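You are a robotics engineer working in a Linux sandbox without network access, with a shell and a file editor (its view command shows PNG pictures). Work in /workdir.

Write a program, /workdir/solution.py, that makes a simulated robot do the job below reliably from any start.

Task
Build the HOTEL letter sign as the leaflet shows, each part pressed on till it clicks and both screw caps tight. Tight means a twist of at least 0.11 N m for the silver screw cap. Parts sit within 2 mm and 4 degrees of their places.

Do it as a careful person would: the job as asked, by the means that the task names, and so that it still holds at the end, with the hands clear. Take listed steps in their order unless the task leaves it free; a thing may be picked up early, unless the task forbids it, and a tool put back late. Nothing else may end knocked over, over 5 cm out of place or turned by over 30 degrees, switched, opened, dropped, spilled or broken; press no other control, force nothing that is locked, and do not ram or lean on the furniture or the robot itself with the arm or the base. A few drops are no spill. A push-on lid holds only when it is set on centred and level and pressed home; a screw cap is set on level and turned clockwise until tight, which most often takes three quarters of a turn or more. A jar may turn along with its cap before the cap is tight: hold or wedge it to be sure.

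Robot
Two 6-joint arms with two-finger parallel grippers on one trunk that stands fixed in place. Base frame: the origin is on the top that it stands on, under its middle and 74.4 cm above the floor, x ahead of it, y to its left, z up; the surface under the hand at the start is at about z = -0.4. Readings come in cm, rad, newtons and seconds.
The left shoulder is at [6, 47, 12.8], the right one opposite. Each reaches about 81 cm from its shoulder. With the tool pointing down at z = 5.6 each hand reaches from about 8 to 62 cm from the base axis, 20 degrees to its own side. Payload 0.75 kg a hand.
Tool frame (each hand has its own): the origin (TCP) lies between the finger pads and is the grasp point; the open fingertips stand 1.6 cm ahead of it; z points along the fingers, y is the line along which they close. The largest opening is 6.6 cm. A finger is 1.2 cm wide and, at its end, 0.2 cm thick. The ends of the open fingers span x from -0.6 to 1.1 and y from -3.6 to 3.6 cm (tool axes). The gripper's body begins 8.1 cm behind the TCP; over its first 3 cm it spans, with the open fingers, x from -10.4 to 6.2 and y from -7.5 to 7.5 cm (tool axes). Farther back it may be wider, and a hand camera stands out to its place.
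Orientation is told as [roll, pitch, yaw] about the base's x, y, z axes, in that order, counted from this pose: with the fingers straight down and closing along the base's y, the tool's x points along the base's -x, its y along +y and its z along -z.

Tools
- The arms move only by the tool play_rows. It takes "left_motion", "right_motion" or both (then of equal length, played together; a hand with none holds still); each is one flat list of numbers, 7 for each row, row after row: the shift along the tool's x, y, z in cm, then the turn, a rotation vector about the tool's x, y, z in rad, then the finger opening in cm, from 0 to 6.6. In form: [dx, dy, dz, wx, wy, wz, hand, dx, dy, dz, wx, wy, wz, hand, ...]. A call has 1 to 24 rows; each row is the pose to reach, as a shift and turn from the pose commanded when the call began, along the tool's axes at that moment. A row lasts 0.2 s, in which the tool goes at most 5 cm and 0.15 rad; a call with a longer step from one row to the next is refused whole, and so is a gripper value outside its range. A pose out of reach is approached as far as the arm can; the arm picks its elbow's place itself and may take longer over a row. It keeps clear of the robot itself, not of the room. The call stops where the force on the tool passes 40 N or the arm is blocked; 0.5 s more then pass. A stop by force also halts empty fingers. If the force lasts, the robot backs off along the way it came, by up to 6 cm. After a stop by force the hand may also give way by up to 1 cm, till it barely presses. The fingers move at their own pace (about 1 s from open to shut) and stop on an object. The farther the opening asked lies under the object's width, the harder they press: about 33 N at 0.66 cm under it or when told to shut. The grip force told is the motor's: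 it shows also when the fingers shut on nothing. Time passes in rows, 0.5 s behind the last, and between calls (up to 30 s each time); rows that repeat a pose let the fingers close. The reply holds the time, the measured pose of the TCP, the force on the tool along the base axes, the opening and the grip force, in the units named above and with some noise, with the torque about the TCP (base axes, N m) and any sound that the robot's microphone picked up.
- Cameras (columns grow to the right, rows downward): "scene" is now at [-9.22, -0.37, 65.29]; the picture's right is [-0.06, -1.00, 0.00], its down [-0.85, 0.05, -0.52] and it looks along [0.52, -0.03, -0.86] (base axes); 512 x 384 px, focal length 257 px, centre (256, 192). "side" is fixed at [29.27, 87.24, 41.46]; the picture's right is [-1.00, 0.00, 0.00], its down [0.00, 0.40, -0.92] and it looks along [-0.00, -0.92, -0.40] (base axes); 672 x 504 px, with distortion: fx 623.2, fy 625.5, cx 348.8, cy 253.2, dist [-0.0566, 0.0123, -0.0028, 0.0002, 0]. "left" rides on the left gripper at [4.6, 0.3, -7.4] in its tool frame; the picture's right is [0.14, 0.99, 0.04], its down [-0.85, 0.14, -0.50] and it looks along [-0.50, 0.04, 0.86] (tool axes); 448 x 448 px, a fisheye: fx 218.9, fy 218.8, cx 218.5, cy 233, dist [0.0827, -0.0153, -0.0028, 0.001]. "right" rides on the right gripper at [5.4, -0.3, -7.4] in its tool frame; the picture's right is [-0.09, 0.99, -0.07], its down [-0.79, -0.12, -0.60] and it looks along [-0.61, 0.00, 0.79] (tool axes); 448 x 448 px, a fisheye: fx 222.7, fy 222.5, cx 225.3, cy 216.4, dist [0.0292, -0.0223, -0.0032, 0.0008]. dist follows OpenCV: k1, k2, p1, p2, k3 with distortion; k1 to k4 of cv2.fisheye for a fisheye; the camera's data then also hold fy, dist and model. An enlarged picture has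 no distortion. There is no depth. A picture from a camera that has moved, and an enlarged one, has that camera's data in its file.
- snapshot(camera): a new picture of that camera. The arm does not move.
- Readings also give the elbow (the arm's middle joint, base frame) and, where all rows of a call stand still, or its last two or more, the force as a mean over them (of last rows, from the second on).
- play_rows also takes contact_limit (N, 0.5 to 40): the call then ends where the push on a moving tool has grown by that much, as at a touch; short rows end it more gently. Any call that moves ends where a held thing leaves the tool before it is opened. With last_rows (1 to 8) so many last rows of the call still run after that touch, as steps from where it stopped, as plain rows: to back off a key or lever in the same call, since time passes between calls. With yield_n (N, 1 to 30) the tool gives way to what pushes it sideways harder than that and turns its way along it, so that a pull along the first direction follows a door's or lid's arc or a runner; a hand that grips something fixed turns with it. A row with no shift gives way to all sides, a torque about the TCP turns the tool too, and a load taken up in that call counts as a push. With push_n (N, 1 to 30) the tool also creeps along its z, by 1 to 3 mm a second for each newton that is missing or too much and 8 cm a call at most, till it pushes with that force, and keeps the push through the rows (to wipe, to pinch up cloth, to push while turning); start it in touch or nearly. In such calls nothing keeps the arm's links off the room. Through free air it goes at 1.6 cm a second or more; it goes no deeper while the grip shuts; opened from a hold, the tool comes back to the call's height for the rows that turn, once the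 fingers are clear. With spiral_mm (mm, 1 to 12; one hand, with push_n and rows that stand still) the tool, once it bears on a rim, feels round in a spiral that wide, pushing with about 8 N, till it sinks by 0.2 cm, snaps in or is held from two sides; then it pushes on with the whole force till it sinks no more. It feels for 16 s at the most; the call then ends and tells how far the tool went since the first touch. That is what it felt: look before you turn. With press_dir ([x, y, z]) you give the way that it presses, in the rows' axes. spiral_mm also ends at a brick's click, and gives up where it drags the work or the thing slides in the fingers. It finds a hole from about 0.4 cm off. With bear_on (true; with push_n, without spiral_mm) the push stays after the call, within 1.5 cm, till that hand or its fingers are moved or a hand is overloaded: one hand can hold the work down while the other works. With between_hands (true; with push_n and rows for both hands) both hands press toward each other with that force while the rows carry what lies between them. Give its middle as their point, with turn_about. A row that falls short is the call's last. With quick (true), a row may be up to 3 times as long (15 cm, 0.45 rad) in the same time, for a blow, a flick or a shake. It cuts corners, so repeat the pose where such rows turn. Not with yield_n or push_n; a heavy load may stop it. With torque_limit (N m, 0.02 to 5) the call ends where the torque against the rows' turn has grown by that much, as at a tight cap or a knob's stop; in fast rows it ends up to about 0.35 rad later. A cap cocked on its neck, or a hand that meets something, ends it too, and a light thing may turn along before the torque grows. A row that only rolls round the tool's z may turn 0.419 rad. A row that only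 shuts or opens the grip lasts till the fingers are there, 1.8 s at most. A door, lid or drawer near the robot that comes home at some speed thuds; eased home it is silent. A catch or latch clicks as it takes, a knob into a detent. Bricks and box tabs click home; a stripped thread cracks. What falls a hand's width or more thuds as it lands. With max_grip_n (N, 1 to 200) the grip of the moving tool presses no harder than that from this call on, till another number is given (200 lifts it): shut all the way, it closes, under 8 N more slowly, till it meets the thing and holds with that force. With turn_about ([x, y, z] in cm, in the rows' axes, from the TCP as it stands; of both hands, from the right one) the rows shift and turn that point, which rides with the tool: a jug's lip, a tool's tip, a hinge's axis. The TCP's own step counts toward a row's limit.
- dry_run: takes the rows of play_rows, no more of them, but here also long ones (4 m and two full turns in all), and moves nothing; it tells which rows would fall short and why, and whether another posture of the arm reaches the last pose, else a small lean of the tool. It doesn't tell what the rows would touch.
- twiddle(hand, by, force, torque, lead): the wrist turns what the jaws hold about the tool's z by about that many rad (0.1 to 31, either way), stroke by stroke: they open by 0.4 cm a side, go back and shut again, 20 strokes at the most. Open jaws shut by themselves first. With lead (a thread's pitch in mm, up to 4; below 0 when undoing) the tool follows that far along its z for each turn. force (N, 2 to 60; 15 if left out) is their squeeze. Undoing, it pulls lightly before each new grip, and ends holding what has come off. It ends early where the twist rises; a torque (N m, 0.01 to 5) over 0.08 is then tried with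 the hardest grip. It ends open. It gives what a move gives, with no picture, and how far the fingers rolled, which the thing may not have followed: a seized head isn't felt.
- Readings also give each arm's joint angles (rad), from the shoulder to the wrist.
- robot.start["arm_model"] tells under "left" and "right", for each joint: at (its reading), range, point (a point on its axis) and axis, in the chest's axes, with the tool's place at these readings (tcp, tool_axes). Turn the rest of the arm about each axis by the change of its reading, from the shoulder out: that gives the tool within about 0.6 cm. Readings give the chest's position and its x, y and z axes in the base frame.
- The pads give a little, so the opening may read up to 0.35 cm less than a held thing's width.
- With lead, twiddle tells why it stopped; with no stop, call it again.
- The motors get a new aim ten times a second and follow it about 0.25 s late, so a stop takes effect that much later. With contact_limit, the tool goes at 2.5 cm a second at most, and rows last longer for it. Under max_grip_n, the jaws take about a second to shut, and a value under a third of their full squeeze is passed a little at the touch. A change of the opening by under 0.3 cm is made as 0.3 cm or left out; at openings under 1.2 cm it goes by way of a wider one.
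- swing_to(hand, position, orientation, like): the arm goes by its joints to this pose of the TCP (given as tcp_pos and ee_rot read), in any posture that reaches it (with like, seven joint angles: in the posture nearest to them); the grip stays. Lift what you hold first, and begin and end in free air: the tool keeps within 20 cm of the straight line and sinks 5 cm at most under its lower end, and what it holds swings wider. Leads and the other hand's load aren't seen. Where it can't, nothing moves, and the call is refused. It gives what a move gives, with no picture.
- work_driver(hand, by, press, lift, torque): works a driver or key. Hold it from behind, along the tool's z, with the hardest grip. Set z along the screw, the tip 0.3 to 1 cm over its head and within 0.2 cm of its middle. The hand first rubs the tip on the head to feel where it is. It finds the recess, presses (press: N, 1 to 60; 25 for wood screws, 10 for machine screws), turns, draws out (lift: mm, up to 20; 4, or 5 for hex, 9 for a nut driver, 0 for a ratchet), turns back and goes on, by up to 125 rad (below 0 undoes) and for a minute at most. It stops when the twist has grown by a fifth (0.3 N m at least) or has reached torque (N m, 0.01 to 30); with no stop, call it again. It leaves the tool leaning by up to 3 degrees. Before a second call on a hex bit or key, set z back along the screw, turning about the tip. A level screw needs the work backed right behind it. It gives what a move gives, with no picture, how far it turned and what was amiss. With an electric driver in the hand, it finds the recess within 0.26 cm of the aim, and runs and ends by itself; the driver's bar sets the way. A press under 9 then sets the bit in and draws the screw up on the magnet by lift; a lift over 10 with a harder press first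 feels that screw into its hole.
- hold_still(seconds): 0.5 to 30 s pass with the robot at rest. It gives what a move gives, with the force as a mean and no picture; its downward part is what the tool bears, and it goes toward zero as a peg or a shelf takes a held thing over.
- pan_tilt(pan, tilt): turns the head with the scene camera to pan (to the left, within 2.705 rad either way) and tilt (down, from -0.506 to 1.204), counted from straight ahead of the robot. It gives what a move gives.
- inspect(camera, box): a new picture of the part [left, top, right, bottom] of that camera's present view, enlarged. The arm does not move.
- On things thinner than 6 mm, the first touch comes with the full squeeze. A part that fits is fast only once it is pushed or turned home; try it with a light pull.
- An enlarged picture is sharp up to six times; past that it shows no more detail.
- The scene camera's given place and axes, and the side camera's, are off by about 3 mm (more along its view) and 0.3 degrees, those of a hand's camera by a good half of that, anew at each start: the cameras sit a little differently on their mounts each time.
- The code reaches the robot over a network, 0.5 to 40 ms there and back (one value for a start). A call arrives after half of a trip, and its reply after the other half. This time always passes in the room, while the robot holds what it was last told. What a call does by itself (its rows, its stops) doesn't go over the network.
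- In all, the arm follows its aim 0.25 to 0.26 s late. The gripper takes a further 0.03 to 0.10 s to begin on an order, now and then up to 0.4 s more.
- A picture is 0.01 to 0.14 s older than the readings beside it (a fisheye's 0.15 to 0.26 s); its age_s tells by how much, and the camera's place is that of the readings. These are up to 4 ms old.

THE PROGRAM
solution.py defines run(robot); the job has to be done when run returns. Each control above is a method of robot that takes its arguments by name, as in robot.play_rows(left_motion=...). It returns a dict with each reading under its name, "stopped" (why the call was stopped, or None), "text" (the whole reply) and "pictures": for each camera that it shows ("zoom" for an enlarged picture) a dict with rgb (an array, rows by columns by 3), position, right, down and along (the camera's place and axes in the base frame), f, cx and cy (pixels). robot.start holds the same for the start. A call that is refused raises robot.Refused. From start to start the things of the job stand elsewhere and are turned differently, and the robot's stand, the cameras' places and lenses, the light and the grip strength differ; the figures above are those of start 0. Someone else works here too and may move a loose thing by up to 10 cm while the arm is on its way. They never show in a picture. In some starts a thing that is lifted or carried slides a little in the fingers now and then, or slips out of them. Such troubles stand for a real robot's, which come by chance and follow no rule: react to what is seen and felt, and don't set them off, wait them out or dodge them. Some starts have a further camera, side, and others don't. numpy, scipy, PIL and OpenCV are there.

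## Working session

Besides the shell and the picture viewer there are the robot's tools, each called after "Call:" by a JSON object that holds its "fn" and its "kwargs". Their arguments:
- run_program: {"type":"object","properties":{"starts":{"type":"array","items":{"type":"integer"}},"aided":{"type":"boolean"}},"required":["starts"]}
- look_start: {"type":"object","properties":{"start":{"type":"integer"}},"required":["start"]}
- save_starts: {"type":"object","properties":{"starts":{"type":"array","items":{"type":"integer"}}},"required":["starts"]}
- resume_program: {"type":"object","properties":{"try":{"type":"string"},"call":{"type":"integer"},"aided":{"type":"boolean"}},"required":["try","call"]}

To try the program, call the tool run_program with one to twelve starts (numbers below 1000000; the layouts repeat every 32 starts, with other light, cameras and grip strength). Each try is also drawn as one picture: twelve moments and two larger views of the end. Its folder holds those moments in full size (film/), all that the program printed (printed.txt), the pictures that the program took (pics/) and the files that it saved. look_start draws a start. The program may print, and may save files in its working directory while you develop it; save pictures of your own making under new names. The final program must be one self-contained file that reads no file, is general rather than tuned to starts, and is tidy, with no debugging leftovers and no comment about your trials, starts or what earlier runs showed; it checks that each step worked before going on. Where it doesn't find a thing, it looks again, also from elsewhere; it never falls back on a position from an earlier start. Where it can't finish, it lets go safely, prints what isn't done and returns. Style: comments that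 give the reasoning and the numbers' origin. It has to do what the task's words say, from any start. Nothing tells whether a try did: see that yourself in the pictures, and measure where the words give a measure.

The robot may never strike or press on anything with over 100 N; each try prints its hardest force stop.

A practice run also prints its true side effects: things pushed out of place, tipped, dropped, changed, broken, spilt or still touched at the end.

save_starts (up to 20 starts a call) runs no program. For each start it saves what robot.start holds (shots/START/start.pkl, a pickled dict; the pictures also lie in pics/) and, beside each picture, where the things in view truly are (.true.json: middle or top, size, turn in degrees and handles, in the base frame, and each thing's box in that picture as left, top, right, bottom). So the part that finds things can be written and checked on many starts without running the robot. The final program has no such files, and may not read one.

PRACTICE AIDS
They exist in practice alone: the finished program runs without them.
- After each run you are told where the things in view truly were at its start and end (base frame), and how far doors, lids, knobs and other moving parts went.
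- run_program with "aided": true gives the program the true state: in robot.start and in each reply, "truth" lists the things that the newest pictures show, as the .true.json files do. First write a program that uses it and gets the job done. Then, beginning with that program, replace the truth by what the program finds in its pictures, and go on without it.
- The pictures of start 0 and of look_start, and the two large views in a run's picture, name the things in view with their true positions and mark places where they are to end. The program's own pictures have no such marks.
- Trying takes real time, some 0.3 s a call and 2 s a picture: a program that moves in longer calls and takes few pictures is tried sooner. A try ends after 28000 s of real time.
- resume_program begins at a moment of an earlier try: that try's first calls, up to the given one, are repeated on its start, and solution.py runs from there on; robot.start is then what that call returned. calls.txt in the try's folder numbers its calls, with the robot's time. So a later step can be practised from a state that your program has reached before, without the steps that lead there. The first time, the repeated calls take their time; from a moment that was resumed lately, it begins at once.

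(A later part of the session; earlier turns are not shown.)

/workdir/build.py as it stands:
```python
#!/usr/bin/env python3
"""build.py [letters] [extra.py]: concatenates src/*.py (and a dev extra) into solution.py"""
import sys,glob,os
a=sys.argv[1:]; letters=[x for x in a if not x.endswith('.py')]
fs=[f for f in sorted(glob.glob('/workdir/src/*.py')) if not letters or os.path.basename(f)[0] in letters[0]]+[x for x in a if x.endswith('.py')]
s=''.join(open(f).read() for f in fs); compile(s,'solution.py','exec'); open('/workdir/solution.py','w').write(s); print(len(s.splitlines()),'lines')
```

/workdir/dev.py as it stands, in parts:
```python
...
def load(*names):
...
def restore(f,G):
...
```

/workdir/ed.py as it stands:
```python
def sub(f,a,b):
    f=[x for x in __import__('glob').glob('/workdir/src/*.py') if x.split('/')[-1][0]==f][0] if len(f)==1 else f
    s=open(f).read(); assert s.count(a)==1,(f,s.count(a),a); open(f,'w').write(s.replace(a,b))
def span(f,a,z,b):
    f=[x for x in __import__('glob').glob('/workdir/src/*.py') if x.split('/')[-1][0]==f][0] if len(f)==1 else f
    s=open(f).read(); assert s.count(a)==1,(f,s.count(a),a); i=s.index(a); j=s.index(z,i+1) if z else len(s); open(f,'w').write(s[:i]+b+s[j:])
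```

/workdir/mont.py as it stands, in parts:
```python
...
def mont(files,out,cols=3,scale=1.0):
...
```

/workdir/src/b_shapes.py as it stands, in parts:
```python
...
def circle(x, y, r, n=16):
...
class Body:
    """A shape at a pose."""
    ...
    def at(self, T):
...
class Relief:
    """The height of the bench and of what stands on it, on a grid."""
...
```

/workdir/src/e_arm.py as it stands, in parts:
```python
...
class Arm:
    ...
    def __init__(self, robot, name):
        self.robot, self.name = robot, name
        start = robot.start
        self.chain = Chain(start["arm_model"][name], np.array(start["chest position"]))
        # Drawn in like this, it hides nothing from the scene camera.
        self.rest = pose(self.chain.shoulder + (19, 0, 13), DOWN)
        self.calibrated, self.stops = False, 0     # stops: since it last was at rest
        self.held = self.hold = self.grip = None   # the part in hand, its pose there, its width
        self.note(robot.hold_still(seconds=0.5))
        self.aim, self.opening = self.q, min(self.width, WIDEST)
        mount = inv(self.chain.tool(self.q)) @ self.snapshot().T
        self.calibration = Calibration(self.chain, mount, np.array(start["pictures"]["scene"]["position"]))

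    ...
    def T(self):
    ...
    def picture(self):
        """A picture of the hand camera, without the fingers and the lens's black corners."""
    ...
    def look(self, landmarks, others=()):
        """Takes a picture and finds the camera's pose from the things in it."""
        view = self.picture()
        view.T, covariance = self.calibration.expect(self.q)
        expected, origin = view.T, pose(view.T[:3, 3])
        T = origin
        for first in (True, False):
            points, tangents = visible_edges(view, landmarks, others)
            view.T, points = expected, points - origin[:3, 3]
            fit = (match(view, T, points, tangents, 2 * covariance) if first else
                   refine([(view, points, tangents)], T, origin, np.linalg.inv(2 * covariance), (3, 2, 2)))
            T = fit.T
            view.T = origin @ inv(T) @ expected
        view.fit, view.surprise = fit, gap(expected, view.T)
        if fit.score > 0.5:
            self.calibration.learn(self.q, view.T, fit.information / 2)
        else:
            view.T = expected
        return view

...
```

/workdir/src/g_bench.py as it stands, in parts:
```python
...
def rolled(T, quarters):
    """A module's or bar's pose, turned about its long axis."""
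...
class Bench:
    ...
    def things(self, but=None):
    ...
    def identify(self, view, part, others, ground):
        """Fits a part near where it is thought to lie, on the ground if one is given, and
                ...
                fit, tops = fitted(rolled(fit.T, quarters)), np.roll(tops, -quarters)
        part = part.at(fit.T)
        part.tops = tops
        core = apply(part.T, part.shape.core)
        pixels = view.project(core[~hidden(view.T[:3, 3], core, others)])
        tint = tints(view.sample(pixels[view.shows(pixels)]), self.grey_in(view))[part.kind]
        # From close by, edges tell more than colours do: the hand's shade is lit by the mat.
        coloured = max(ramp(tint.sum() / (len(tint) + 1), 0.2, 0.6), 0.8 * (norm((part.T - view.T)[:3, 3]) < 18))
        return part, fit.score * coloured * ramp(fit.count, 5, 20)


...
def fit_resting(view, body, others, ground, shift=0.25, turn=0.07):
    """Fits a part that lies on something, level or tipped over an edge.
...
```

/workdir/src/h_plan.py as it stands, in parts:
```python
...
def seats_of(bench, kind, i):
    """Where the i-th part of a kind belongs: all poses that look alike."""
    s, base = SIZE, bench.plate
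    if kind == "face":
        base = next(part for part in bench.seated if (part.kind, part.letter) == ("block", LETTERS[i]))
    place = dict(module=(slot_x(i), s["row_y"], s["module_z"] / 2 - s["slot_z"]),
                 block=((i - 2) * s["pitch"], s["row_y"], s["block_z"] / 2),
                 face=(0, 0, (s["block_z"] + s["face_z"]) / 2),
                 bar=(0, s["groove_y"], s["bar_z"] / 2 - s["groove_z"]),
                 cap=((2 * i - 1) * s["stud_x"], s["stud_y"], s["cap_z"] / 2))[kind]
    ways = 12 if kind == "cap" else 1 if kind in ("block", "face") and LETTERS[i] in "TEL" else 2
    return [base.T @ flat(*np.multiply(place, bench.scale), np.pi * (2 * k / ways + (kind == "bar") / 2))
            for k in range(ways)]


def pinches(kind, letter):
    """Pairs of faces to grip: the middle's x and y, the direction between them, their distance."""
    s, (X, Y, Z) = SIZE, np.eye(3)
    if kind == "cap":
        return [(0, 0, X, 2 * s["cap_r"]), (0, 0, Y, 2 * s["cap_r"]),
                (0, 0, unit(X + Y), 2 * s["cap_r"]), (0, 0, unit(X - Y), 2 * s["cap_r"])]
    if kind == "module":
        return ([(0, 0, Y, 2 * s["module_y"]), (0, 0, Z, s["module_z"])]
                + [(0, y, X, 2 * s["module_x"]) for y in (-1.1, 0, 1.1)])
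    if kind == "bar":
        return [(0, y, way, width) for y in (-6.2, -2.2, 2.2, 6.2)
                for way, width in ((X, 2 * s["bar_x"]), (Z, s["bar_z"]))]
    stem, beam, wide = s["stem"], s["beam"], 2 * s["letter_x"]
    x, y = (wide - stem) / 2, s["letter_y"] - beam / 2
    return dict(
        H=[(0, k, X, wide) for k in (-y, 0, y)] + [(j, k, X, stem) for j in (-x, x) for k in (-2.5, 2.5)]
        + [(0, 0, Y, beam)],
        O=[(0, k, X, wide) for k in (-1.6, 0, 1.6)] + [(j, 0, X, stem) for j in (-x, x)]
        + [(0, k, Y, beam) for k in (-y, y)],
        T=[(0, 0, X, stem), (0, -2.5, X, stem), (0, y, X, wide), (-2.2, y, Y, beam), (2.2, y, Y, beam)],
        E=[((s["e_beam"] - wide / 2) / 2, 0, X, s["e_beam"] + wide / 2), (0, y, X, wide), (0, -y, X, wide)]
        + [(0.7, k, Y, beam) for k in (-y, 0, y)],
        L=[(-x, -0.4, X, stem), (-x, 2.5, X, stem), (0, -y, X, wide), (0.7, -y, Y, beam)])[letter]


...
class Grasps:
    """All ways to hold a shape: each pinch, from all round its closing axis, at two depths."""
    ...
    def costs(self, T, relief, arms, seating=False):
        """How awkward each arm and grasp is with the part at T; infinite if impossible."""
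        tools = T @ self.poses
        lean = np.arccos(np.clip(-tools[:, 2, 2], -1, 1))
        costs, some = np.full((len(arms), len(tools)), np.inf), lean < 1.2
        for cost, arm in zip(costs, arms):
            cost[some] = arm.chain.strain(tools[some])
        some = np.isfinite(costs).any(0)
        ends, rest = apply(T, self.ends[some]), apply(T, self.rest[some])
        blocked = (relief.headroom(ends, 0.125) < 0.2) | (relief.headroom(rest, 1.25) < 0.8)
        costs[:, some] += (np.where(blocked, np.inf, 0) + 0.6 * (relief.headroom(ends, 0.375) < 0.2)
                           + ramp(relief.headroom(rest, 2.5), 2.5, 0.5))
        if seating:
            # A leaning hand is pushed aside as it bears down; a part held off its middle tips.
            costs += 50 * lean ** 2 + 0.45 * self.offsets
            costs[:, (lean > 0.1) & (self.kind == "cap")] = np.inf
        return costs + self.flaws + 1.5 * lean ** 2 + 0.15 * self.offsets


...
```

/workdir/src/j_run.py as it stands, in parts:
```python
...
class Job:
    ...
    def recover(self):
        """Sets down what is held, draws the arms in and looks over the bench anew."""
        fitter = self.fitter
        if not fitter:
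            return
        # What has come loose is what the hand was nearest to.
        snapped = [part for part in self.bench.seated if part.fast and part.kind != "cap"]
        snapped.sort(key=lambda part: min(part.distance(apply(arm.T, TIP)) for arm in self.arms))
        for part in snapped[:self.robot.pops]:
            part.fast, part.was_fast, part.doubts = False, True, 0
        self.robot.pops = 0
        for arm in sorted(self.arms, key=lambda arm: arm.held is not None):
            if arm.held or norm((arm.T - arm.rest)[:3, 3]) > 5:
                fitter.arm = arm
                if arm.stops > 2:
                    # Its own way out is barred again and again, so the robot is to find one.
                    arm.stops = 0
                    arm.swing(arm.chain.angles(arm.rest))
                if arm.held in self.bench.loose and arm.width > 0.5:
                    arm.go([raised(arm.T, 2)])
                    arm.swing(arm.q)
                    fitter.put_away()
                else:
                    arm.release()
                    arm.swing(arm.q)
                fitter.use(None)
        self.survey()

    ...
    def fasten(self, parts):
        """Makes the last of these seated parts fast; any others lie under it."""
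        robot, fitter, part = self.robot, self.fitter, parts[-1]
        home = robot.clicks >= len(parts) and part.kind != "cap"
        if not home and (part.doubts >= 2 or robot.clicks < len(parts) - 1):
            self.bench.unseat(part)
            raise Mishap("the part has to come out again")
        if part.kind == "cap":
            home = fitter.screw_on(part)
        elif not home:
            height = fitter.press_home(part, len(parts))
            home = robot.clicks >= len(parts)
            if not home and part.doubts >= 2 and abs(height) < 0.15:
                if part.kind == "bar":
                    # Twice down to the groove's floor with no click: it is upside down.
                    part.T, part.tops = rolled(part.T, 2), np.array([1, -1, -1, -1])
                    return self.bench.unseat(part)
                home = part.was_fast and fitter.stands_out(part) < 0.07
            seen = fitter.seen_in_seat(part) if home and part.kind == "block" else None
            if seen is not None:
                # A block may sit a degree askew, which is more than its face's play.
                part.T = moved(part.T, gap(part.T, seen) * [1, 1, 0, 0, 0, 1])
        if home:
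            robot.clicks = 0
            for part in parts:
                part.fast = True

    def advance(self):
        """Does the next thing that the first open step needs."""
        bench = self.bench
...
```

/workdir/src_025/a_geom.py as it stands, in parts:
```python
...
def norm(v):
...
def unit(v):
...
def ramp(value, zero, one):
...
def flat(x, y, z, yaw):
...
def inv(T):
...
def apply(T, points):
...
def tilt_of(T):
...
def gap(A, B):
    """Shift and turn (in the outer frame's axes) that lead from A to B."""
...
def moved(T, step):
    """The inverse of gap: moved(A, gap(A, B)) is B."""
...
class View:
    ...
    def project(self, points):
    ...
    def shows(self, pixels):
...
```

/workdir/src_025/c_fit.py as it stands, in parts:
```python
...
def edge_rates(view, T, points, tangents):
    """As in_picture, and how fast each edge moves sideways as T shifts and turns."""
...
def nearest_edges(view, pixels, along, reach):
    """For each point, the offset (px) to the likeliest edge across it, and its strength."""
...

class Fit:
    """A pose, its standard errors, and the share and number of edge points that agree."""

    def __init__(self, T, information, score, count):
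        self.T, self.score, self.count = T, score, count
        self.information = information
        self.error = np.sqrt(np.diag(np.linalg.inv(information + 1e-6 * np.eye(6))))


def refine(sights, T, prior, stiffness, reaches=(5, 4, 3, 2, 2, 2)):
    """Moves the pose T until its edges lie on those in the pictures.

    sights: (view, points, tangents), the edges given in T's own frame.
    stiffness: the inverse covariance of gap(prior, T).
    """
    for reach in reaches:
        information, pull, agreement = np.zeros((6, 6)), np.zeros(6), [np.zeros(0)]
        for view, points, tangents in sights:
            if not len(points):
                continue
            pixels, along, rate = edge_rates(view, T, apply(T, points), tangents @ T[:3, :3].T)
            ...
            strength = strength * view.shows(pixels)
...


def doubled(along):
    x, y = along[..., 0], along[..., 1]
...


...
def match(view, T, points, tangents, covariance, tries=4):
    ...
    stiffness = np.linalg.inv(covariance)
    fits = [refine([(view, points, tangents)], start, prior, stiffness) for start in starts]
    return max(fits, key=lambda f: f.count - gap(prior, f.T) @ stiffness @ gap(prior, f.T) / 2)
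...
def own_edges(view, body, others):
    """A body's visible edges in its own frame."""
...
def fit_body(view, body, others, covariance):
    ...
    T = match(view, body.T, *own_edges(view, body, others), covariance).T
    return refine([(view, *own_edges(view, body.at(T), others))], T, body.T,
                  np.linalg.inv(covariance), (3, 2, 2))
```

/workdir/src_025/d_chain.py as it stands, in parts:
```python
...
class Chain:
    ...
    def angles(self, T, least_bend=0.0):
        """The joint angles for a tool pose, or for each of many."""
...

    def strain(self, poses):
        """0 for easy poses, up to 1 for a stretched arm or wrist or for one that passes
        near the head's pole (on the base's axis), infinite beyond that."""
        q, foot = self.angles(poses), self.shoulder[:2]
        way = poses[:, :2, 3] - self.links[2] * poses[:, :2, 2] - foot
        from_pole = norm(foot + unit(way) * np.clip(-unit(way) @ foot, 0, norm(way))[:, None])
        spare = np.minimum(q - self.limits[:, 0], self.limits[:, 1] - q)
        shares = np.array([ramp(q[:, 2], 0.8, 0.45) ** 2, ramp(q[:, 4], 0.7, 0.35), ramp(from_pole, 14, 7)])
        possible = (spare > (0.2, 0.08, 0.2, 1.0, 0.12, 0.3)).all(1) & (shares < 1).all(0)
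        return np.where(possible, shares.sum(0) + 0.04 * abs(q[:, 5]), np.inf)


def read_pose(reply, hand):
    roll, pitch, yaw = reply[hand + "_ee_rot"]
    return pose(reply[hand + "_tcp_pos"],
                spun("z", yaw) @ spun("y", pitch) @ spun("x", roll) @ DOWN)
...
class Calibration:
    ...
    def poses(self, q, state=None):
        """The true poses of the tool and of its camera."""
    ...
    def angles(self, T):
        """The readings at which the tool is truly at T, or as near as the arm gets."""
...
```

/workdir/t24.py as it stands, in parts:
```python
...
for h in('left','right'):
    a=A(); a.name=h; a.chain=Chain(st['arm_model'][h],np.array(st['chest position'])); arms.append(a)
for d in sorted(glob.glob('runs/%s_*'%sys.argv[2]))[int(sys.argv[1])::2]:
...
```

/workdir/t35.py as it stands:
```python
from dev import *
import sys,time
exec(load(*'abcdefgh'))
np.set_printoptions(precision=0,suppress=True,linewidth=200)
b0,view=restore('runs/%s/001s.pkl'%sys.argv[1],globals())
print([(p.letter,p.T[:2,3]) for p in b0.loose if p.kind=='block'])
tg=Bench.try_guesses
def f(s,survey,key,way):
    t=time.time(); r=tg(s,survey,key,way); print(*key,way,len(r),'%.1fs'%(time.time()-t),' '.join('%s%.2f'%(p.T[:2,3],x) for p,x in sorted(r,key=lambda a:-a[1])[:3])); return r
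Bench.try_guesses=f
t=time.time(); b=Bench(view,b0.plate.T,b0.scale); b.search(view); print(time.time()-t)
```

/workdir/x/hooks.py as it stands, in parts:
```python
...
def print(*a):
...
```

```bash
cd /workdir; python3 t35.py 026_start67 | grep -E "^module|^cap"; python3 - <<'E'
from dev import *
exec(load(*'abcdefg'))
from mont import mont
b,v=restore('runs/026_start67/001s.pkl',globals()); ims=[]
for p in((51.7,33,1),(5.9,-36.3,.7)):
    u=np.int32(v.project(np.array(p)))-50; u=np.clip(u,0,np.array(v.rgb.shape[1::-1])-100)
    ims.append(cv2.resize(v.rgb[u[1]:u[1]+100,u[0]:u[0]+100],None,fx=4,fy=4,interpolation=cv2.INTER_CUBIC).clip(0,255).astype('u1'))
mont(ims,'v/a.png',2,1)
for p in b.loose:
    if p.kind=='module':
        o=b.things(p); f=fit_resting(v,p,o,Relief(b.floor,o)); print(p.T[:3,3].round(1),round(f.score,2),round(f.count),b.identify(v,p,o,Relief(b.floor,o))[1])
o=b.things()
for k in(0,1):
  p=Body(b.shapes['module',''],rolled(flat(51.7,32.8,1.1,np.radians(-18+90)),k),'module'); f=fit_resting(v,p,o,Relief(b.floor,o)); print(f.score,f.count,b.identify(v,p,o,Relief(b.floor,o))[1])
E
```

```text
module  usual 5 1.8s [50. 14.]0.96 [51. 20.]0.95 [50.  3.]0.95
cap  usual 30 1.8s [17. 19.]0.87 [18. 28.]0.77 [51. 31.]0.52
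[50.5 13.7  1.1] 0.96 88 0.9616294390216107
[50.7 20.2  1.1] 0.95 83 0.9534027089429935
[49.7  2.8  1.1] 0.94 88 0.941950906376288
[48.5  6.5  1.1] 0.94 59 0.9381165909826976
[  5.8 -36.3   0.7] 0.89 72 0.8886639334780493
0.3728758327688536 33.18594911642797 0.3841880561062879
0.3221357971489047 22.54950580042333 0.3221357971489047
```

View /workdir/v/a.png

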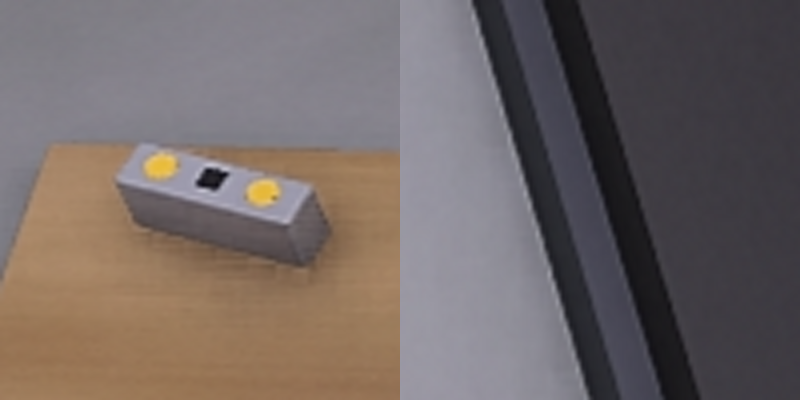

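```bash
cd /workdir && python3 - <<'E'
from ed import *
span('c','class Fit:','def refine','''class Fit:
    """A pose, its inverse covariance, and how well edges (by their directions) agree with it:
    the number of points that do, their share, and their share in the worst direction."""

    def __init__(self, T, information, along, agreement):
        self.T, self.information, self.count = T, information, agreement.sum()
        self.score = self.count / max(len(agreement), 1)
        weights = (along @ np.transpose(circle(0, 0, 1))) ** 4
        self.worst = ((agreement @ weights + 0.2) / (weights.sum(0) + 0.2)).min()


''')
span('c','def refine','def doubled','''def refine(view, points, tangents, T, prior, stiffness, reaches=(5, 4, 3, 2, 2, 2)):
    """Moves the pose T until its edges, given in its own frame, lie on those in the picture.
    The stiffness is the inverse covariance of gap(prior, T)."""
    if not len(points):
        return Fit(prior, np.zeros((6, 6)), np.zeros((0, 2)), np.zeros(0))
    for reach in reaches:
        pixels, along, rate = edge_rates(view, T, apply(T, points), tangents @ T[:3, :3].T)
        offset, strength = nearest_edges(view, pixels, along, reach)
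        strength = strength * view.shows(pixels)
        # A point is taken as good to 1 px: neighbours share most of their error.
        weighted = rate.T * strength / (1 + (offset / (0.55 * reach)) ** 2) ** 2
        T = moved(T, np.linalg.solve(weighted @ rate + stiffness, weighted @ offset + stiffness @ gap(T, prior)))
    return Fit(T, weighted @ rate, along, np.minimum(1, 1.5 * strength) * np.exp(-(offset / 1.3) ** 4))


''')
sub('c','refine([(view, points, tangents)], start','refine(view, points, tangents, start')
sub('c','''    return refine([(view, *own_edges(view, body.at(T), others))], T, body.T,
                  np.linalg.inv(covariance), (3, 2, 2))''','''    return refine(view, *own_edges(view, body.at(T), others), T, body.T, np.linalg.inv(covariance), (3, 2, 2))''')
sub('e','refine([(view, points, tangents)], T','refine(view, points, tangents, T')
span('d','    def strain','\n\ndef read_pose','''    def strain(self, poses):
        """0 for easy poses, up to 1 for a stretched arm or wrist, for an arm near the head's
        pole (on the base's axis) and for a hand near its own foot; infinite beyond that."""
        q, foot = self.angles(poses), self.shoulder[:2]
        way = poses[:, :2, 3] - self.links[2] * poses[:, :2, 2] - foot
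        from_pole = norm(foot + unit(way) * np.clip(-unit(way) @ foot, 0, norm(way))[:, None])
        # By dry_run, the fingers' roots keep 14 cm from the foot's axis, 18 cm with the hand turned.
        from_foot = norm(poses[:, :2, 3] - 5.5 * poses[:, :2, 2] - foot) - 4 * ramp(abs(q[:, 5]), 0, 0.7)
        spare = np.minimum(q - self.limits[:, 0], self.limits[:, 1] - q)
        shares = np.array([ramp(q[:, 2], 0.8, 0.45) ** 2, ramp(q[:, 4], 0.7, 0.35),
                           ramp(from_pole, 14, 7), ramp(from_foot, 17, 15)])
        possible = (spare > (0.2, 0.08, 0.2, 1.0, 0.12, 0.3)).all(1) & (shares < 1).all(0)
        return np.where(possible, shares.sum(0) + 0.04 * abs(q[:, 5]), np.inf)
''')
sub('e','''        self.held = self.hold''','''        self.shunned = []                          # poses at which something has just gone wrong
        self.held = self.hold''')
sub('h','''            cost[some] = arm.chain.strain(tools[some])
''','''            cost[some] = arm.chain.strain(tools[some])
            for T in arm.shunned:
                cost += 1.5 * ramp(norm(((tools - T) * [6, 6, 6, 1]).reshape(-1, 16)), 8, 3)
''')
sub('h','''        return [(0, 0, X, 2 * s["cap_r"]), (0, 0, Y, 2 * s["cap_r"]),
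                (0, 0, unit(X + Y), 2 * s["cap_r"]), (0, 0, unit(X - Y), 2 * s["cap_r"])]''','''        return [(0, 0, x * X + y * Y, 2 * s["cap_r"]) for x, y in circle(0, 0, 1, 18)[:9]]''')
sub('h','''    ways = 12 if kind == "cap" else 1 if kind in''','''    ways = 8 if kind == "cap" else 1 if kind in''')
sub('j','''        # What has come loose''','''        if fitter.arm:
            fitter.arm.shunned.append(fitter.arm.T)
        # What has come loose''')
sub('j','''            for part in parts:
                part.fast = True
''','''            for part in parts:
                part.fast = True
            for arm in self.arms:
                arm.shunned.clear()
''')
sub('t29.py','name=n,','name=n,shunned=[],'); sub('t24.py','a.name=h;','a.name=h; a.shunned=[];')
E
grep -n "\.error" src/*.py x/hooks.py; python3 t29.py | sed -n 5p; cat > t37.py <<'E'
from dev import *
exec(load(*'abcdefg'))
np.set_printoptions(precision=2,suppress=True,linewidth=200)
W=collections.defaultdict(list)
for f in sorted(glob.glob('runs/02[56]_*/001s.pkl')):
    b,v=restore(f,globals())
    for p in b.loose:
        if p.letter: continue
        o=b.things(p); fit=fit_resting(v,p,o,Relief(b.floor,[b.plate])); W[p.kind].append((fit.worst,fit.score,int(f[14:16])))
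for k in W: print(k,np.array(sorted(W[k])[:8]).T,np.median(W[k],0))
E
python3 t37.py
```

```text
1296 56 5 12 23
bar [[ 0.6   0.71  0.74  0.74  0.75  0.75  0.77  0.78]
 [ 0.82  0.87  0.88  0.9   0.84  0.78  0.88  0.9 ]
 [54.   55.   60.   61.   54.   64.   62.   53.  ]] [ 0.79  0.9  59.  ]
module [[ 0.3   0.62  0.73  0.74  0.76  0.76  0.76  0.76]
 [ 0.89  0.74  0.83  0.82  0.8   0.8   0.92  0.92]
 [67.   60.   57.   54.   64.   54.   58.   59.  ]] [ 0.88  0.93 59.  ]
cap [[ 0.57  0.6   0.65  0.65  0.66  0.7   0.73  0.74]
 [ 0.7   0.76  0.67  0.69  0.83  0.77  0.87  0.78]
 [44.   66.   53.   62.   51.   67.   55.   54.  ]] [ 0.82  0.9  59.  ]
```

```bash
cd /workdir && python3 - <<'E'
from ed import *
sub('g','''        return part, fit.score * coloured * ramp(fit.count, 5, 20)''','''        # Any bundle of long lines fits most of a module's edges, but not its ends.
        return part, fit.score * coloured * ramp(fit.count, 5, 20) * ramp(fit.worst, 0.15, 0.5)''')
E
cat > t38.py <<'E'
exec(open('t29.py').read().split("if __name__")[0])
import time
R=[]
for f in sorted(glob.glob('runs/02[2456]_*/001s.pkl')):
    n=int(f[14:16])%32
    if n in [r[1] for r in R]: continue
    b,v=dev.restore(f,globals())
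    for p in b.loose:
        r=norm(abs(p.T[:2,3])-(6,47))
        if r<19 and p.T[0,3]>7:
            G=Grasps(p.shape,p.kind,p.letter,b.scale); c=G.costs(p.T,Relief(b.floor+4*b.cluttered,[b.plate]),arms); g=c.min(0).argmin()
            R.append((round(r,1),n,p.kind,round(c.min(),1),int(np.isfinite(c).sum()),round(180-np.degrees(tilt_of(p.T@G.poses[g])))))
print(*[' '.join(map(str,r)) for r in sorted(R)],sep='; ')
E
python3 t38.py
```

```text
13.6 23 cap 1.5 3 30; 14.6 0 cap 0.5 14 20; 15.3 21 face 2.7 1 20; 16.5 13 face 0.1 42 10; 17.2 19 cap 0.1 53 10; 17.5 8 cap 0.0 34 0; 17.6 10 face 0.6 27 10; 17.7 17 face 0.6 30 0; 17.9 28 cap 0.0 76 0; 18.1 12 face 0.2 46 10; 18.3 20 face 0.6 28 7; 18.8 5 cap 0.0 112 0; 18.9 27 face 0.5 24 0
```

```bash
cd /workdir && ./build.py x/hooks.py
```

```text
2279 lines
```

Call:
{"fn": "run_program", "kwargs": {"starts": [87,85,67,69,70,71,72,73]}}

```text
start 87: the program ran to its end; ended at 1583 s after 852 calls; force stops 0; side effects: none; picture: runs/029_start87/film.png
truly, at the start (base frame, cm): grey light module middle [48.6, 27.4, 1.3], turned -178.0 degrees; grey light module middle [47.2, 10.7, 1.3], turned 150.0 degrees; grey light module middle [47.9, 16.5, 1.4], turned 45.0 degrees; grey light module middle [46.3, 3.3, 1.3], turned -139.0 degrees; grey light module middle [46.6, -3.5, 1.3], turned -34.0 degrees; white letter h block middle [39.1, 8.1, 2.0], turned -177.0 degrees; white letter o block middle [39.2, -0.2, 2.0], turned 91.0 degrees; white letter t block middle [39.5, 38.5, 1.9], turned -23.0 degrees; white letter e block middle [36.8, 29.8, 2.0], turned 170.0 degrees; white letter l block middle [39.5, 16.8, 2.0], turned 94.0 degrees; yellow letter h face middle [39.2, -8.5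, 1.2], turned -106.0 degrees; yellow letter o face middle [22.5, -35.9, 1.2], turned 124.0 degrees; yellow letter t face middle [41.7, -34.0, 1.2], turned -135.0 degrees; yellow letter e face middle [39.3, -18.8, 1.2], turned -104.0 degrees; yellow letter l face middle [39.7, -26.6, 1.2], turned -93.0 degrees; red light bar middle [48.2, -14.9, 1.5], turned 76.0 degrees
truly, at the end (base frame, cm): grey light module middle [26.9, -6.1, 2.1], turned 90.0 degrees; grey light module middle [26.9, -0.3, 2.1], turned 91.0 degrees; grey light module middle [26.7, 16.7, 2.1], turned 91.0 degrees; grey light module middle [27.0, -13.7, 2.1], turned 90.0 degrees; grey light module middle [26.8, 9.1, 2.1], turned 90.0 degrees; white letter h block middle [26.7, 14.9, 3.2], turned -88.0 degrees; white letter o block middle [26.8, 7.3, 3.2], turned -89.0 degrees; white letter t block middle [26.9, -0.3, 3.2], turned -89.0 degrees; white letter e block middle [27.0, -7.9, 3.2], turned -90.0 degrees; white letter l block middle [27.0, -15.5, 3.2], turned -90.0 degrees; yellow letter h face middle [26.7, 14.9, 4.5], turned -88.0 degrees; yellow letter o face middle [26.8, 7.3, 4.5], turned -89.0 degrees; yellow letter t face middle [26.9, -0.3, 4.5], turned -89.0 degrees; yellow letter e face middle [27.0, -7.9, 4.5], turned -90.0 degrees; yellow letter l face middle [27.0, -15.5, 4.5], turned -90.0 degrees; red light bar middle [11.2, -4.3, 0.6], turned 92.0 degrees
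Not done: bar 1, cap 1, cap 2

start 85: the program ran to its end; ended at 2012 s after 1084 calls; force stops 2, the hardest at 41 N; side effects: none; picture: runs/029_start85/film.png
truly, at the start (base frame, cm): grey light module middle [35.1, 25.4, 1.3], turned -76.0 degrees; grey light module middle [47.5, 16.6, 1.3], turned 136.0 degrees; grey light module middle [45.9, 9.5, 1.3], turned 43.0 degrees; grey light module middle [34.6, -22.4, 1.3], turned 175.0 degrees; grey light module middle [46.2, -5.1, 1.3], turned -141.0 degrees; white letter h block middle [39.7, 1.6, 1.9], turned 89.0 degrees; white letter o block middle [40.2, -6.5, 1.9], turned 26.0 degrees; white letter t block middle [50.0, 34.3, 1.4], turned 127.0 degrees; white letter e block middle [38.5, 18.9, 1.9], turned 97.0 degrees; white letter l block middle [36.9, 11.4, 1.9], turned -102.0 degrees; yellow letter h face middle [17.4, -37.5, 1.0], turned -173.0 degrees; yellow letter o face middle [37.9, -15.3, 1.1], turned 84.0 degrees; yellow letter t face middle [43.4, -24.0, 1.1], turned -163.0 degrees; yellow letter e face middle [46.2, -46.1, 0.8], turned -68.0 degrees; yellow letter l face middle [36.3, -40.1, 1.1], turned -93.0 degrees; red light bar middle [49.0, -20.4, 1.4], turned 93.0 degrees
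truly, at the end (base frame, cm): grey light module middle [26.3, 9.6, 2.0], turned -89.0 degrees; grey light module middle [26.8, -7.0, 2.0], turned -88.0 degrees; grey light module middle [26.5, 2.2, 2.0], turned 91.0 degrees; grey light module middle [26.9, -12.6, 2.0], turned -88.0 degrees; grey light module middle [27.1, -20.0, 2.0], turned 92.0 degrees; white letter h block middle [26.4, 7.9, 3.1], turned -89.0 degrees; white letter o block middle [26.6, 0.4, 3.1], turned -88.0 degrees; white letter t block middle [28.7, -3.8, 3.1], turned -85.0 degrees; white letter e block middle [27.0, -14.4, 3.1], turned -87.0 degrees; white letter l block middle [27.2, -21.8, 3.1], turned -87.0 degrees; yellow letter h face middle [39.8, 1.0, 1.1], turned -65.0 degrees; yellow letter o face middle [26.6, 0.4, 4.4], turned 93.0 degrees; yellow letter t face middle [28.7, -3.8, 4.4], turned -85.0 degrees; yellow letter e face middle [27.0, -14.4, 4.4], turned -86.0 degrees; yellow letter l face middle [27.2, -21.8, 4.4], turned -87.0 degrees; red light bar middle [49.0, -20.4, 1.4], turned 93.0 degrees
Not done: block 2, face 1, bar 1, cap 1, cap 2

start 67: the program ran to its end; ended at 1327 s after 743 calls; force stops 0; side effects: none; picture: runs/029_start67/film.png
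truly, at the start (base frame, cm): grey light module middle [51.7, 33.0, 0.8], turned -18.0 degrees; grey light module middle [50.9, 20.5, 0.8], turned 17.0 degrees; grey light module middle [50.5, 13.9, 0.8], turned 136.0 degrees; grey light module middle [48.6, 6.7, 0.8], turned 91.0 degrees; grey light module middle [49.7, 3.0, 0.8], turned -156.0 degrees; white letter h block middle [40.1, 27.5, 1.4], turned 98.0 degrees; white letter o block middle [40.2, 9.4, 1.4], turned -108.0 degrees; white letter t block middle [34.9, 36.6, 1.4], turned -64.0 degrees; white letter e block middle [42.5, 19.0, 1.4], turned -98.0 degrees; white letter l block middle [39.4, 1.4, 1.4], turned 84.0 degrees; yellow letter h face middle [36.1, -32.3, 0.6], turned 67.0 degrees; yellow letter o face middle [39.7, -6.0, 0.6], turned -110.0 degrees; yellow letter t face middle [38.4, -22.2, 0.6], turned 132.0 degrees; yellow letter e face middle [22.8, -36.0, 0.6], turned -51.0 degrees; yellow letter l face middle [40.0, -13.4, 0.6], turned -97.0 degrees; red light bar middle [47.6, -9.4, 0.7], turned -87.0 degrees
truly, at the end (base frame, cm): grey light module middle [28.6, 10.2, 1.5], turned -93.0 degrees; grey light module middle [28.3, 1.1, 1.5], turned 87.0 degrees; grey light module middle [27.8, -12.0, 1.5], turned -92.0 degrees; grey light module middle [28.8, 17.6, 1.5], turned -93.0 degrees; grey light module middle [28.1, -4.6, 1.5], turned -92.0 degrees; white letter h block middle [28.8, 15.8, 2.5], turned 87.0 degrees; white letter o block middle [28.5, 8.4, 2.5], turned -93.0 degrees; white letter t block middle [28.3, 1.1, 2.5], turned -94.0 degrees; white letter e block middle [28.0, -6.3, 2.5], turned -93.0 degrees; white letter l block middle [27.8, -13.7, 2.5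], turned -92.0 degrees; yellow letter h face middle [28.8, 15.8, 3.8], turned 87.0 degrees; yellow letter o face middle [28.5, 8.4, 3.8], turned -94.0 degrees; yellow letter t face middle [28.3, 1.1, 3.8], turned -94.0 degrees; yellow letter e face middle [28.0, -6.3, 3.8], turned -93.0 degrees; yellow letter l face middle [27.8, -13.7, 3.8], turned -92.0 degrees; red light bar middle [22.4, 1.3, 1.6], turned 88.0 degrees
The sign is built.

start 69: the program ran to its end; ended at 1479 s after 803 calls; force stops 0; side effects: none; picture: runs/029_start69/film.png
truly, at the start (base frame, cm): grey light module middle [41.1, 40.1, 1.0], turned -3.0 degrees; grey light module middle [50.9, 22.9, 1.1], turned 132.0 degrees; grey light module middle [45.4, 18.5, 1.0], turned -173.0 degrees; grey light module middle [48.8, 13.2, 1.1], turned 64.0 degrees; grey light module middle [51.1, -0.1, 1.0], turned -85.0 degrees; white letter h block middle [40.7, 10.7, 1.7], turned 112.0 degrees; white letter o block middle [42.3, 3.8, 1.7], turned -69.0 degrees; white letter t block middle [35.1, 39.7, 1.7], turned 93.0 degrees; white letter e block middle [38.0, 28.5, 1.7], turned 109.0 degrees; white letter l block middle [40.2, 19.1, 1.7], turned -57.0 degrees; yellow letter h face middle [46.2, -36.0, 0.9], turned -2.0 degrees; yellow letter o face middle [43.3, -4.1, 0.9], turned 120.0 degrees; yellow letter t face middle [29.1, -33.3, 0.9], turned 141.0 degrees; yellow letter e face middle [43.2, -14.7, 0.9], turned 114.0 degrees; yellow letter l face middle [44.0, -22.5, 0.9], turned 51.0 degrees; red light bar middle [50.3, -12.5, 1.2], turned 94.0 degrees
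truly, at the end (base frame, cm): grey light module middle [28.8, -4.3, 1.8], turned -87.0 degrees; grey light module middle [27.7, 18.9, 1.8], turned -87.0 degrees; grey light module middle [29.2, -12.0, 1.8], turned 93.0 degrees; grey light module middle [28.1, 11.2, 1.8], turned 93.0 degrees; grey light module middle [28.5, 1.6, 1.8], turned -87.0 degrees; white letter h block middle [27.8, 17.1, 2.9], turned 94.0 degrees; white letter o block middle [28.2, 9.4, 2.9], turned 93.0 degrees; white letter t block middle [28.5, 1.6, 2.9], turned -87.0 degrees; white letter e block middle [28.9, -6.1, 2.9], turned -87.0 degrees; white letter l block middle [29.3, -13.8, 2.9], turned -87.0 degrees; yellow letter h face middle [27.8, 17.1, 4.3], turned -86.0 degrees; yellow letter o face middle [28.2, 9.4, 4.3], turned -86.0 degrees; yellow letter t face middle [28.5, 1.6, 4.3], turned -87.0 degrees; yellow letter e face middle [28.9, -6.1, 4.3], turned -87.0 degrees; yellow letter l face middle [29.3, -13.8, 4.3], turned -88.0 degrees; red light bar middle [22.4, 1.3, 1.9], turned -87.0 degrees
The sign is built.

start 70: the program ran to its end; ended at 1468 s after 800 calls; force stops 0; side effects: none; picture: runs/029_start70/film.png
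truly, at the start (base frame, cm): grey light module middle [48.8, 32.0, 0.9], turned -147.0 degrees; grey light module middle [49.8, 21.6, 1.0], turned 167.0 degrees; grey light module middle [50.1, 10.6, 1.0], turned -61.0 degrees; grey light module middle [47.4, 7.7, 0.9], turned -147.0 degrees; grey light module middle [53.0, -6.0, 0.9], turned 121.0 degrees; white letter h block middle [41.5, 5.1, 1.6], turned -162.0 degrees; white letter o block middle [41.3, 21.9, 1.6], turned -124.0 degrees; white letter t block middle [41.5, 13.5, 1.6], turned -91.0 degrees; white letter e block middle [45.1, -2.3, 1.6], turned -72.0 degrees; white letter l block middle [30.5, 34.2, 1.6], turned 14.0 degrees; yellow letter h face middle [47.2, -34.2, 0.8], turned -179.0 degrees; yellow letter o face middle [42.9, -12.3, 0.8], turned 88.0 degrees; yellow letter t face middle [45.8, -24.0, 0.8], turned 22.0 degrees; yellow letter e face middle [28.4, -39.5, 0.8], turned -174.0 degrees; yellow letter l face middle [36.9, -40.1, 0.8], turned -89.0 degrees; red light bar middle [50.3, -19.7, 1.1], turned 89.0 degrees
truly, at the end (base frame, cm): grey light module middle [31.2, -18.1, 1.7], turned 96.0 degrees; grey light module middle [28.2, 12.6, 1.7], turned -84.0 degrees; grey light module middle [28.9, 4.9, 1.7], turned 96.0 degrees; grey light module middle [30.4, -10.4, 1.7], turned -84.0 degrees; grey light module middle [29.9, -4.6, 1.7], turned 96.0 degrees; white letter h block middle [28.4, 10.8, 2.8], turned -84.0 degrees; white letter o block middle [29.1, 3.1, 2.8], turned -83.0 degrees; white letter t block middle [29.9, -4.6, 2.8], turned -84.0 degrees; white letter e block middle [30.6, -12.2, 2.8], turned -84.0 degrees; white letter l block middle [31.3, -19.9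, 2.8], turned -84.0 degrees; yellow letter h face middle [28.4, 10.8, 4.2], turned 96.0 degrees; yellow letter o face middle [29.1, 3.1, 4.2], turned 97.0 degrees; yellow letter t face middle [29.9, -4.6, 4.2], turned -84.0 degrees; yellow letter e face middle [30.6, -12.2, 4.2], turned -84.0 degrees; yellow letter l face middle [31.3, -19.9, 4.2], turned -84.0 degrees; red light bar middle [23.7, -5.1, 1.8], turned 95.0 degrees
The sign is built.

start 71: the program ran to its end; ended at 1135 s after 636 calls; force stops 0; side effects: none; picture: runs/029_start71/film.png
truly, at the start (base frame, cm): grey light module middle [53.5, 33.4, 1.2], turned 80.0 degrees; grey light module middle [48.6, 21.5, 1.4], turned -122.0 degrees; grey light module middle [49.9, 15.6, 1.4], turned 18.0 degrees; grey light module middle [49.5, 6.8, 1.4], turned 0.0 degrees; grey light module middle [47.6, 1.4, 1.4], turned 168.0 degrees; white letter h block middle [42.2, 7.9, 2.0], turned 68.0 degrees; white letter o block middle [41.0, 15.8, 2.0], turned 81.0 degrees; white letter t block middle [55.9, 26.5, 1.7], turned 119.0 degrees; white letter e block middle [40.2, -1.9, 2.0], turned 91.0 degrees; white letter l block middle [40.5, 24.7, 2.0], turned -102.0 degrees; yellow letter h face middle [41.5, -26.7, 1.2], turned 37.0 degrees; yellow letter o face middle [45.0, -18.1, 1.2], turned 146.0 degrees; yellow letter t face middle [43.9, -37.4, 1.2], turned -77.0 degrees; yellow letter e face middle [39.8, -9.4, 1.2], turned -89.0 degrees; yellow letter l face middle [25.4, -32.9, 1.2], turned -103.0 degrees; red light bar middle [50.8, -17.1, 1.6], turned 92.0 degrees
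truly, at the end (base frame, cm): grey light module middle [28.9, 7.6, 2.1], turned -87.0 degrees; grey light module middle [29.2, -1.6, 2.1], turned 92.0 degrees; grey light module middle [29.7, -14.7, 2.1], turned 93.0 degrees; grey light module middle [28.6, 15.1, 2.1], turned 93.0 degrees; grey light module middle [29.4, -7.3, 2.1], turned -87.0 degrees; white letter h block middle [28.7, 13.3, 3.2], turned 93.0 degrees; white letter o block middle [29.0, 5.9, 3.2], turned 93.0 degrees; white letter t block middle [55.9, 26.5, 1.7], turned 119.0 degrees; white letter e block middle [39.3, 1.0, 2.0], turned 94.0 degrees; white letter l block middle [40.5, 24.7, 2.0], turned -102.0 degrees; yellow letter h face middle [41.5, -26.7, 1.2], turned 37.0 degrees; yellow letter o face middle [45.0, -18.1, 1.2], turned 146.0 degrees; yellow letter t face middle [43.9, -37.4, 1.2], turned -77.0 degrees; yellow letter e face middle [39.8, -9.4, 1.2], turned -89.0 degrees; yellow letter l face middle [25.4, -32.9, 1.2], turned -103.0 degrees; red light bar middle [50.8, -17.1, 1.6], turned 92.0 degrees
Not done: block 3, block 4, block 5, face 1, face 2, face 3, face 4, face 5, bar 1, cap 1, cap 2

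start 72: the program ran to its end; ended at 1079 s after 645 calls; force stops 0; side effects: none; picture: runs/029_start72/film.png
truly, at the start (base frame, cm): grey light module middle [58.2, 50.6, 1.6], turned 43.0 degrees; grey light module middle [56.0, 38.7, 1.6], turned 99.0 degrees; grey light module middle [54.3, 32.8, 1.6], turned -95.0 degrees; grey light module middle [55.4, 20.1, 1.6], turned -6.0 degrees; grey light module middle [50.2, 17.9, 1.6], turned -146.0 degrees; white letter h block middle [44.1, 26.5, 2.2], turned -97.0 degrees; white letter o block middle [42.5, 17.9, 2.2], turned -139.0 degrees; white letter t block middle [41.6, 52.9, 2.2], turned 137.0 degrees; white letter e block middle [44.3, 43.1, 2.2], turned -104.0 degrees; white letter l block middle [46.1, 35.2, 2.2], turned 89.0 degrees; yellow letter h face middle [43.8, 8.8, 1.4], turned 81.0 degrees; yellow letter o face middle [40.9, 0.5, 1.4], turned 61.0 degrees; yellow letter t face middle [34.5, -17.6, 1.4], turned -23.0 degrees; yellow letter e face middle [20.5, -14.2, 1.4], turned 134.0 degrees; yellow letter l face middle [40.1, -7.1, 1.4], turned -97.0 degrees; red light bar middle [51.4, 1.4, 1.7], turned 83.0 degrees
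truly, at the end (base frame, cm): grey light module middle [33.0, 35.4, 2.3], turned 85.0 degrees; grey light module middle [32.3, 27.9, 2.3], turned -95.0 degrees; grey light module middle [30.8, 12.8, 2.3], turned -95.0 degrees; grey light module middle [30.1, 5.3, 2.3], turned 85.0 degrees; grey light module middle [31.4, 18.6, 2.3], turned -95.0 degrees; white letter h block middle [32.8, 33.6, 3.3], turned -94.0 degrees; white letter o block middle [32.1, 26.1, 3.4], turned -94.0 degrees; white letter t block middle [31.4, 18.6, 3.3], turned -96.0 degrees; white letter e block middle [43.7, 39.8, 2.0], turned 94.0 degrees; white letter l block middle [46.1, 35.2, 2.2], turned 89.0 degrees; yellow letter h face middle [43.8, 8.8, 1.4], turned 81.0 degrees; yellow letter o face middle [40.9, 0.5, 1.4], turned 61.0 degrees; yellow letter t face middle [34.5, -17.6, 1.4], turned -23.0 degrees; yellow letter e face middle [20.5, -14.2, 1.4], turned 134.0 degrees; yellow letter l face middle [40.1, -7.1, 1.4], turned -97.0 degrees; red light bar middle [51.4, 1.4, 1.7], turned 83.0 degrees
Not done: block 4, block 5, face 1, face 2, face 3, face 4, face 5, bar 1, cap 1, cap 2

start 73: the program ran to its end; ended at 1586 s after 850 calls; force stops 0; side effects: none; picture: runs/029_start73/film.png
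truly, at the start (base frame, cm): grey light module middle [50.8, 19.1, 1.1], turned -6.0 degrees; grey light module middle [44.9, 19.5, 1.1], turned -85.0 degrees; grey light module middle [52.1, 12.6, 1.1], turned -99.0 degrees; grey light module middle [50.4, 4.5, 1.1], turned 137.0 degrees; grey light module middle [53.3, -3.9, 1.1], turned 177.0 degrees; white letter h block middle [42.9, 6.2, 1.8], turned 6.0 degrees; white letter o block middle [42.4, -1.9, 1.8], turned -85.0 degrees; white letter t block middle [47.4, 36.1, 1.7], turned -46.0 degrees; white letter e block middle [56.5, 32.7, 1.8], turned 104.0 degrees; white letter l block middle [44.5, 15.5, 1.8], turned 82.0 degrees; yellow letter h face middle [39.8, -25.8, 1.0], turned -91.0 degrees; yellow letter o face middle [43.3, -10.2, 1.0], turned -159.0 degrees; yellow letter t face middle [23.2, -33.3, 1.0], turned -145.0 degrees; yellow letter e face middle [41.9, -18.6, 1.0], turned 89.0 degrees; yellow letter l face middle [32.6, -36.1, 1.0], turned 165.0 degrees; red light bar middle [50.4, -18.5, 1.3], turned 66.0 degrees
truly, at the end (base frame, cm): grey light module middle [31.4, 15.3, 1.9], turned -93.0 degrees; grey light module middle [29.7, -14.3, 1.9], turned 86.0 degrees; grey light module middle [30.1, -6.9, 1.9], turned 87.0 degrees; grey light module middle [30.4, -1.3, 1.9], turned -93.0 degrees; grey light module middle [31.0, 7.9, 1.9], turned 87.0 degrees; white letter h block middle [31.3, 13.5, 2.9], turned 88.0 degrees; white letter o block middle [30.9, 6.1, 2.9], turned 87.0 degrees; white letter t block middle [30.4, -1.3, 2.9], turned -93.0 degrees; white letter e block middle [30.0, -8.7, 2.9], turned -93.0 degrees; white letter l block middle [29.6, -16.1, 2.9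], turned -94.0 degrees; yellow letter h face middle [31.3, 13.5, 4.2], turned 88.0 degrees; yellow letter o face middle [30.9, 6.1, 4.2], turned 87.0 degrees; yellow letter t face middle [30.4, -1.3, 4.2], turned -93.0 degrees; yellow letter e face middle [30.0, -8.7, 4.2], turned -93.0 degrees; yellow letter l face middle [29.6, -16.1, 4.2], turned -94.0 degrees; red light bar middle [24.6, -0.9, 2.0], turned -93.0 degrees
The sign is built.
```

```bash
cd /workdir && ls && ./ms 029 2>&1 | head -120
```

```text
build.py
cal.pkl
cal2.pkl
cal3.pkl
crop
crop2
dev.py
ed.py
lg
mont.py
ms
o1
o2
p1.py
pics
plates.pkl
runs
seg
shots
solution.py
src
src_019
src_022
src_025
st.py
start0
stats.py
t1.py
t10.py
t11.py
t12.py
t13.py
t14.py
t15.py
t16.py
t17.py
t18.py
t19.py
t2.py
t20.py
t21.py
t22.py
t23.py
t24.py
t25.py
t26.py
t27.py
t28.py
t29.py
t3.py
t30.py
t31.py
t32.py
t33.py
t34.py
t35.py
t36.py
t37.py
t38.py
t4.py
t5.py
t6.py
t7.py
t8.py
t9.py
v
worlds.pkl
x
67: 
69: 
70: 522 a fitted part has come loo|
71: 446 isn't where it was|455 there is no way to grasp t|455 there is no way to grasp t|455 there is no way to grasp t|455 there is no way to grasp t|455 there is no way to grasp t|455 there is no way to grasp t|455 there is no way to grasp t|455 there is no way to grasp t|
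72: 435 l:held thing left the tool|441 there is no way to grasp t|441 there is no way to grasp t|441 there is no way to grasp t|441 there is no way to grasp t|441 there is no way to grasp t|441 there is no way to grasp t|441 there is no way to grasp t|441 there is no way to grasp t|
73: 
85: 866 a fitted part has come loo|930 r:41 N |937 has to come out again|937 there is no way to grasp t|1015 there is no way to grasp |1098 isn't where it was|1171 there is no way to grasp |1255 a part is nowhere to be s|1338 a part is nowhere to be s|
87: 1038 isn't where it was|1209 isn't where it was|
```

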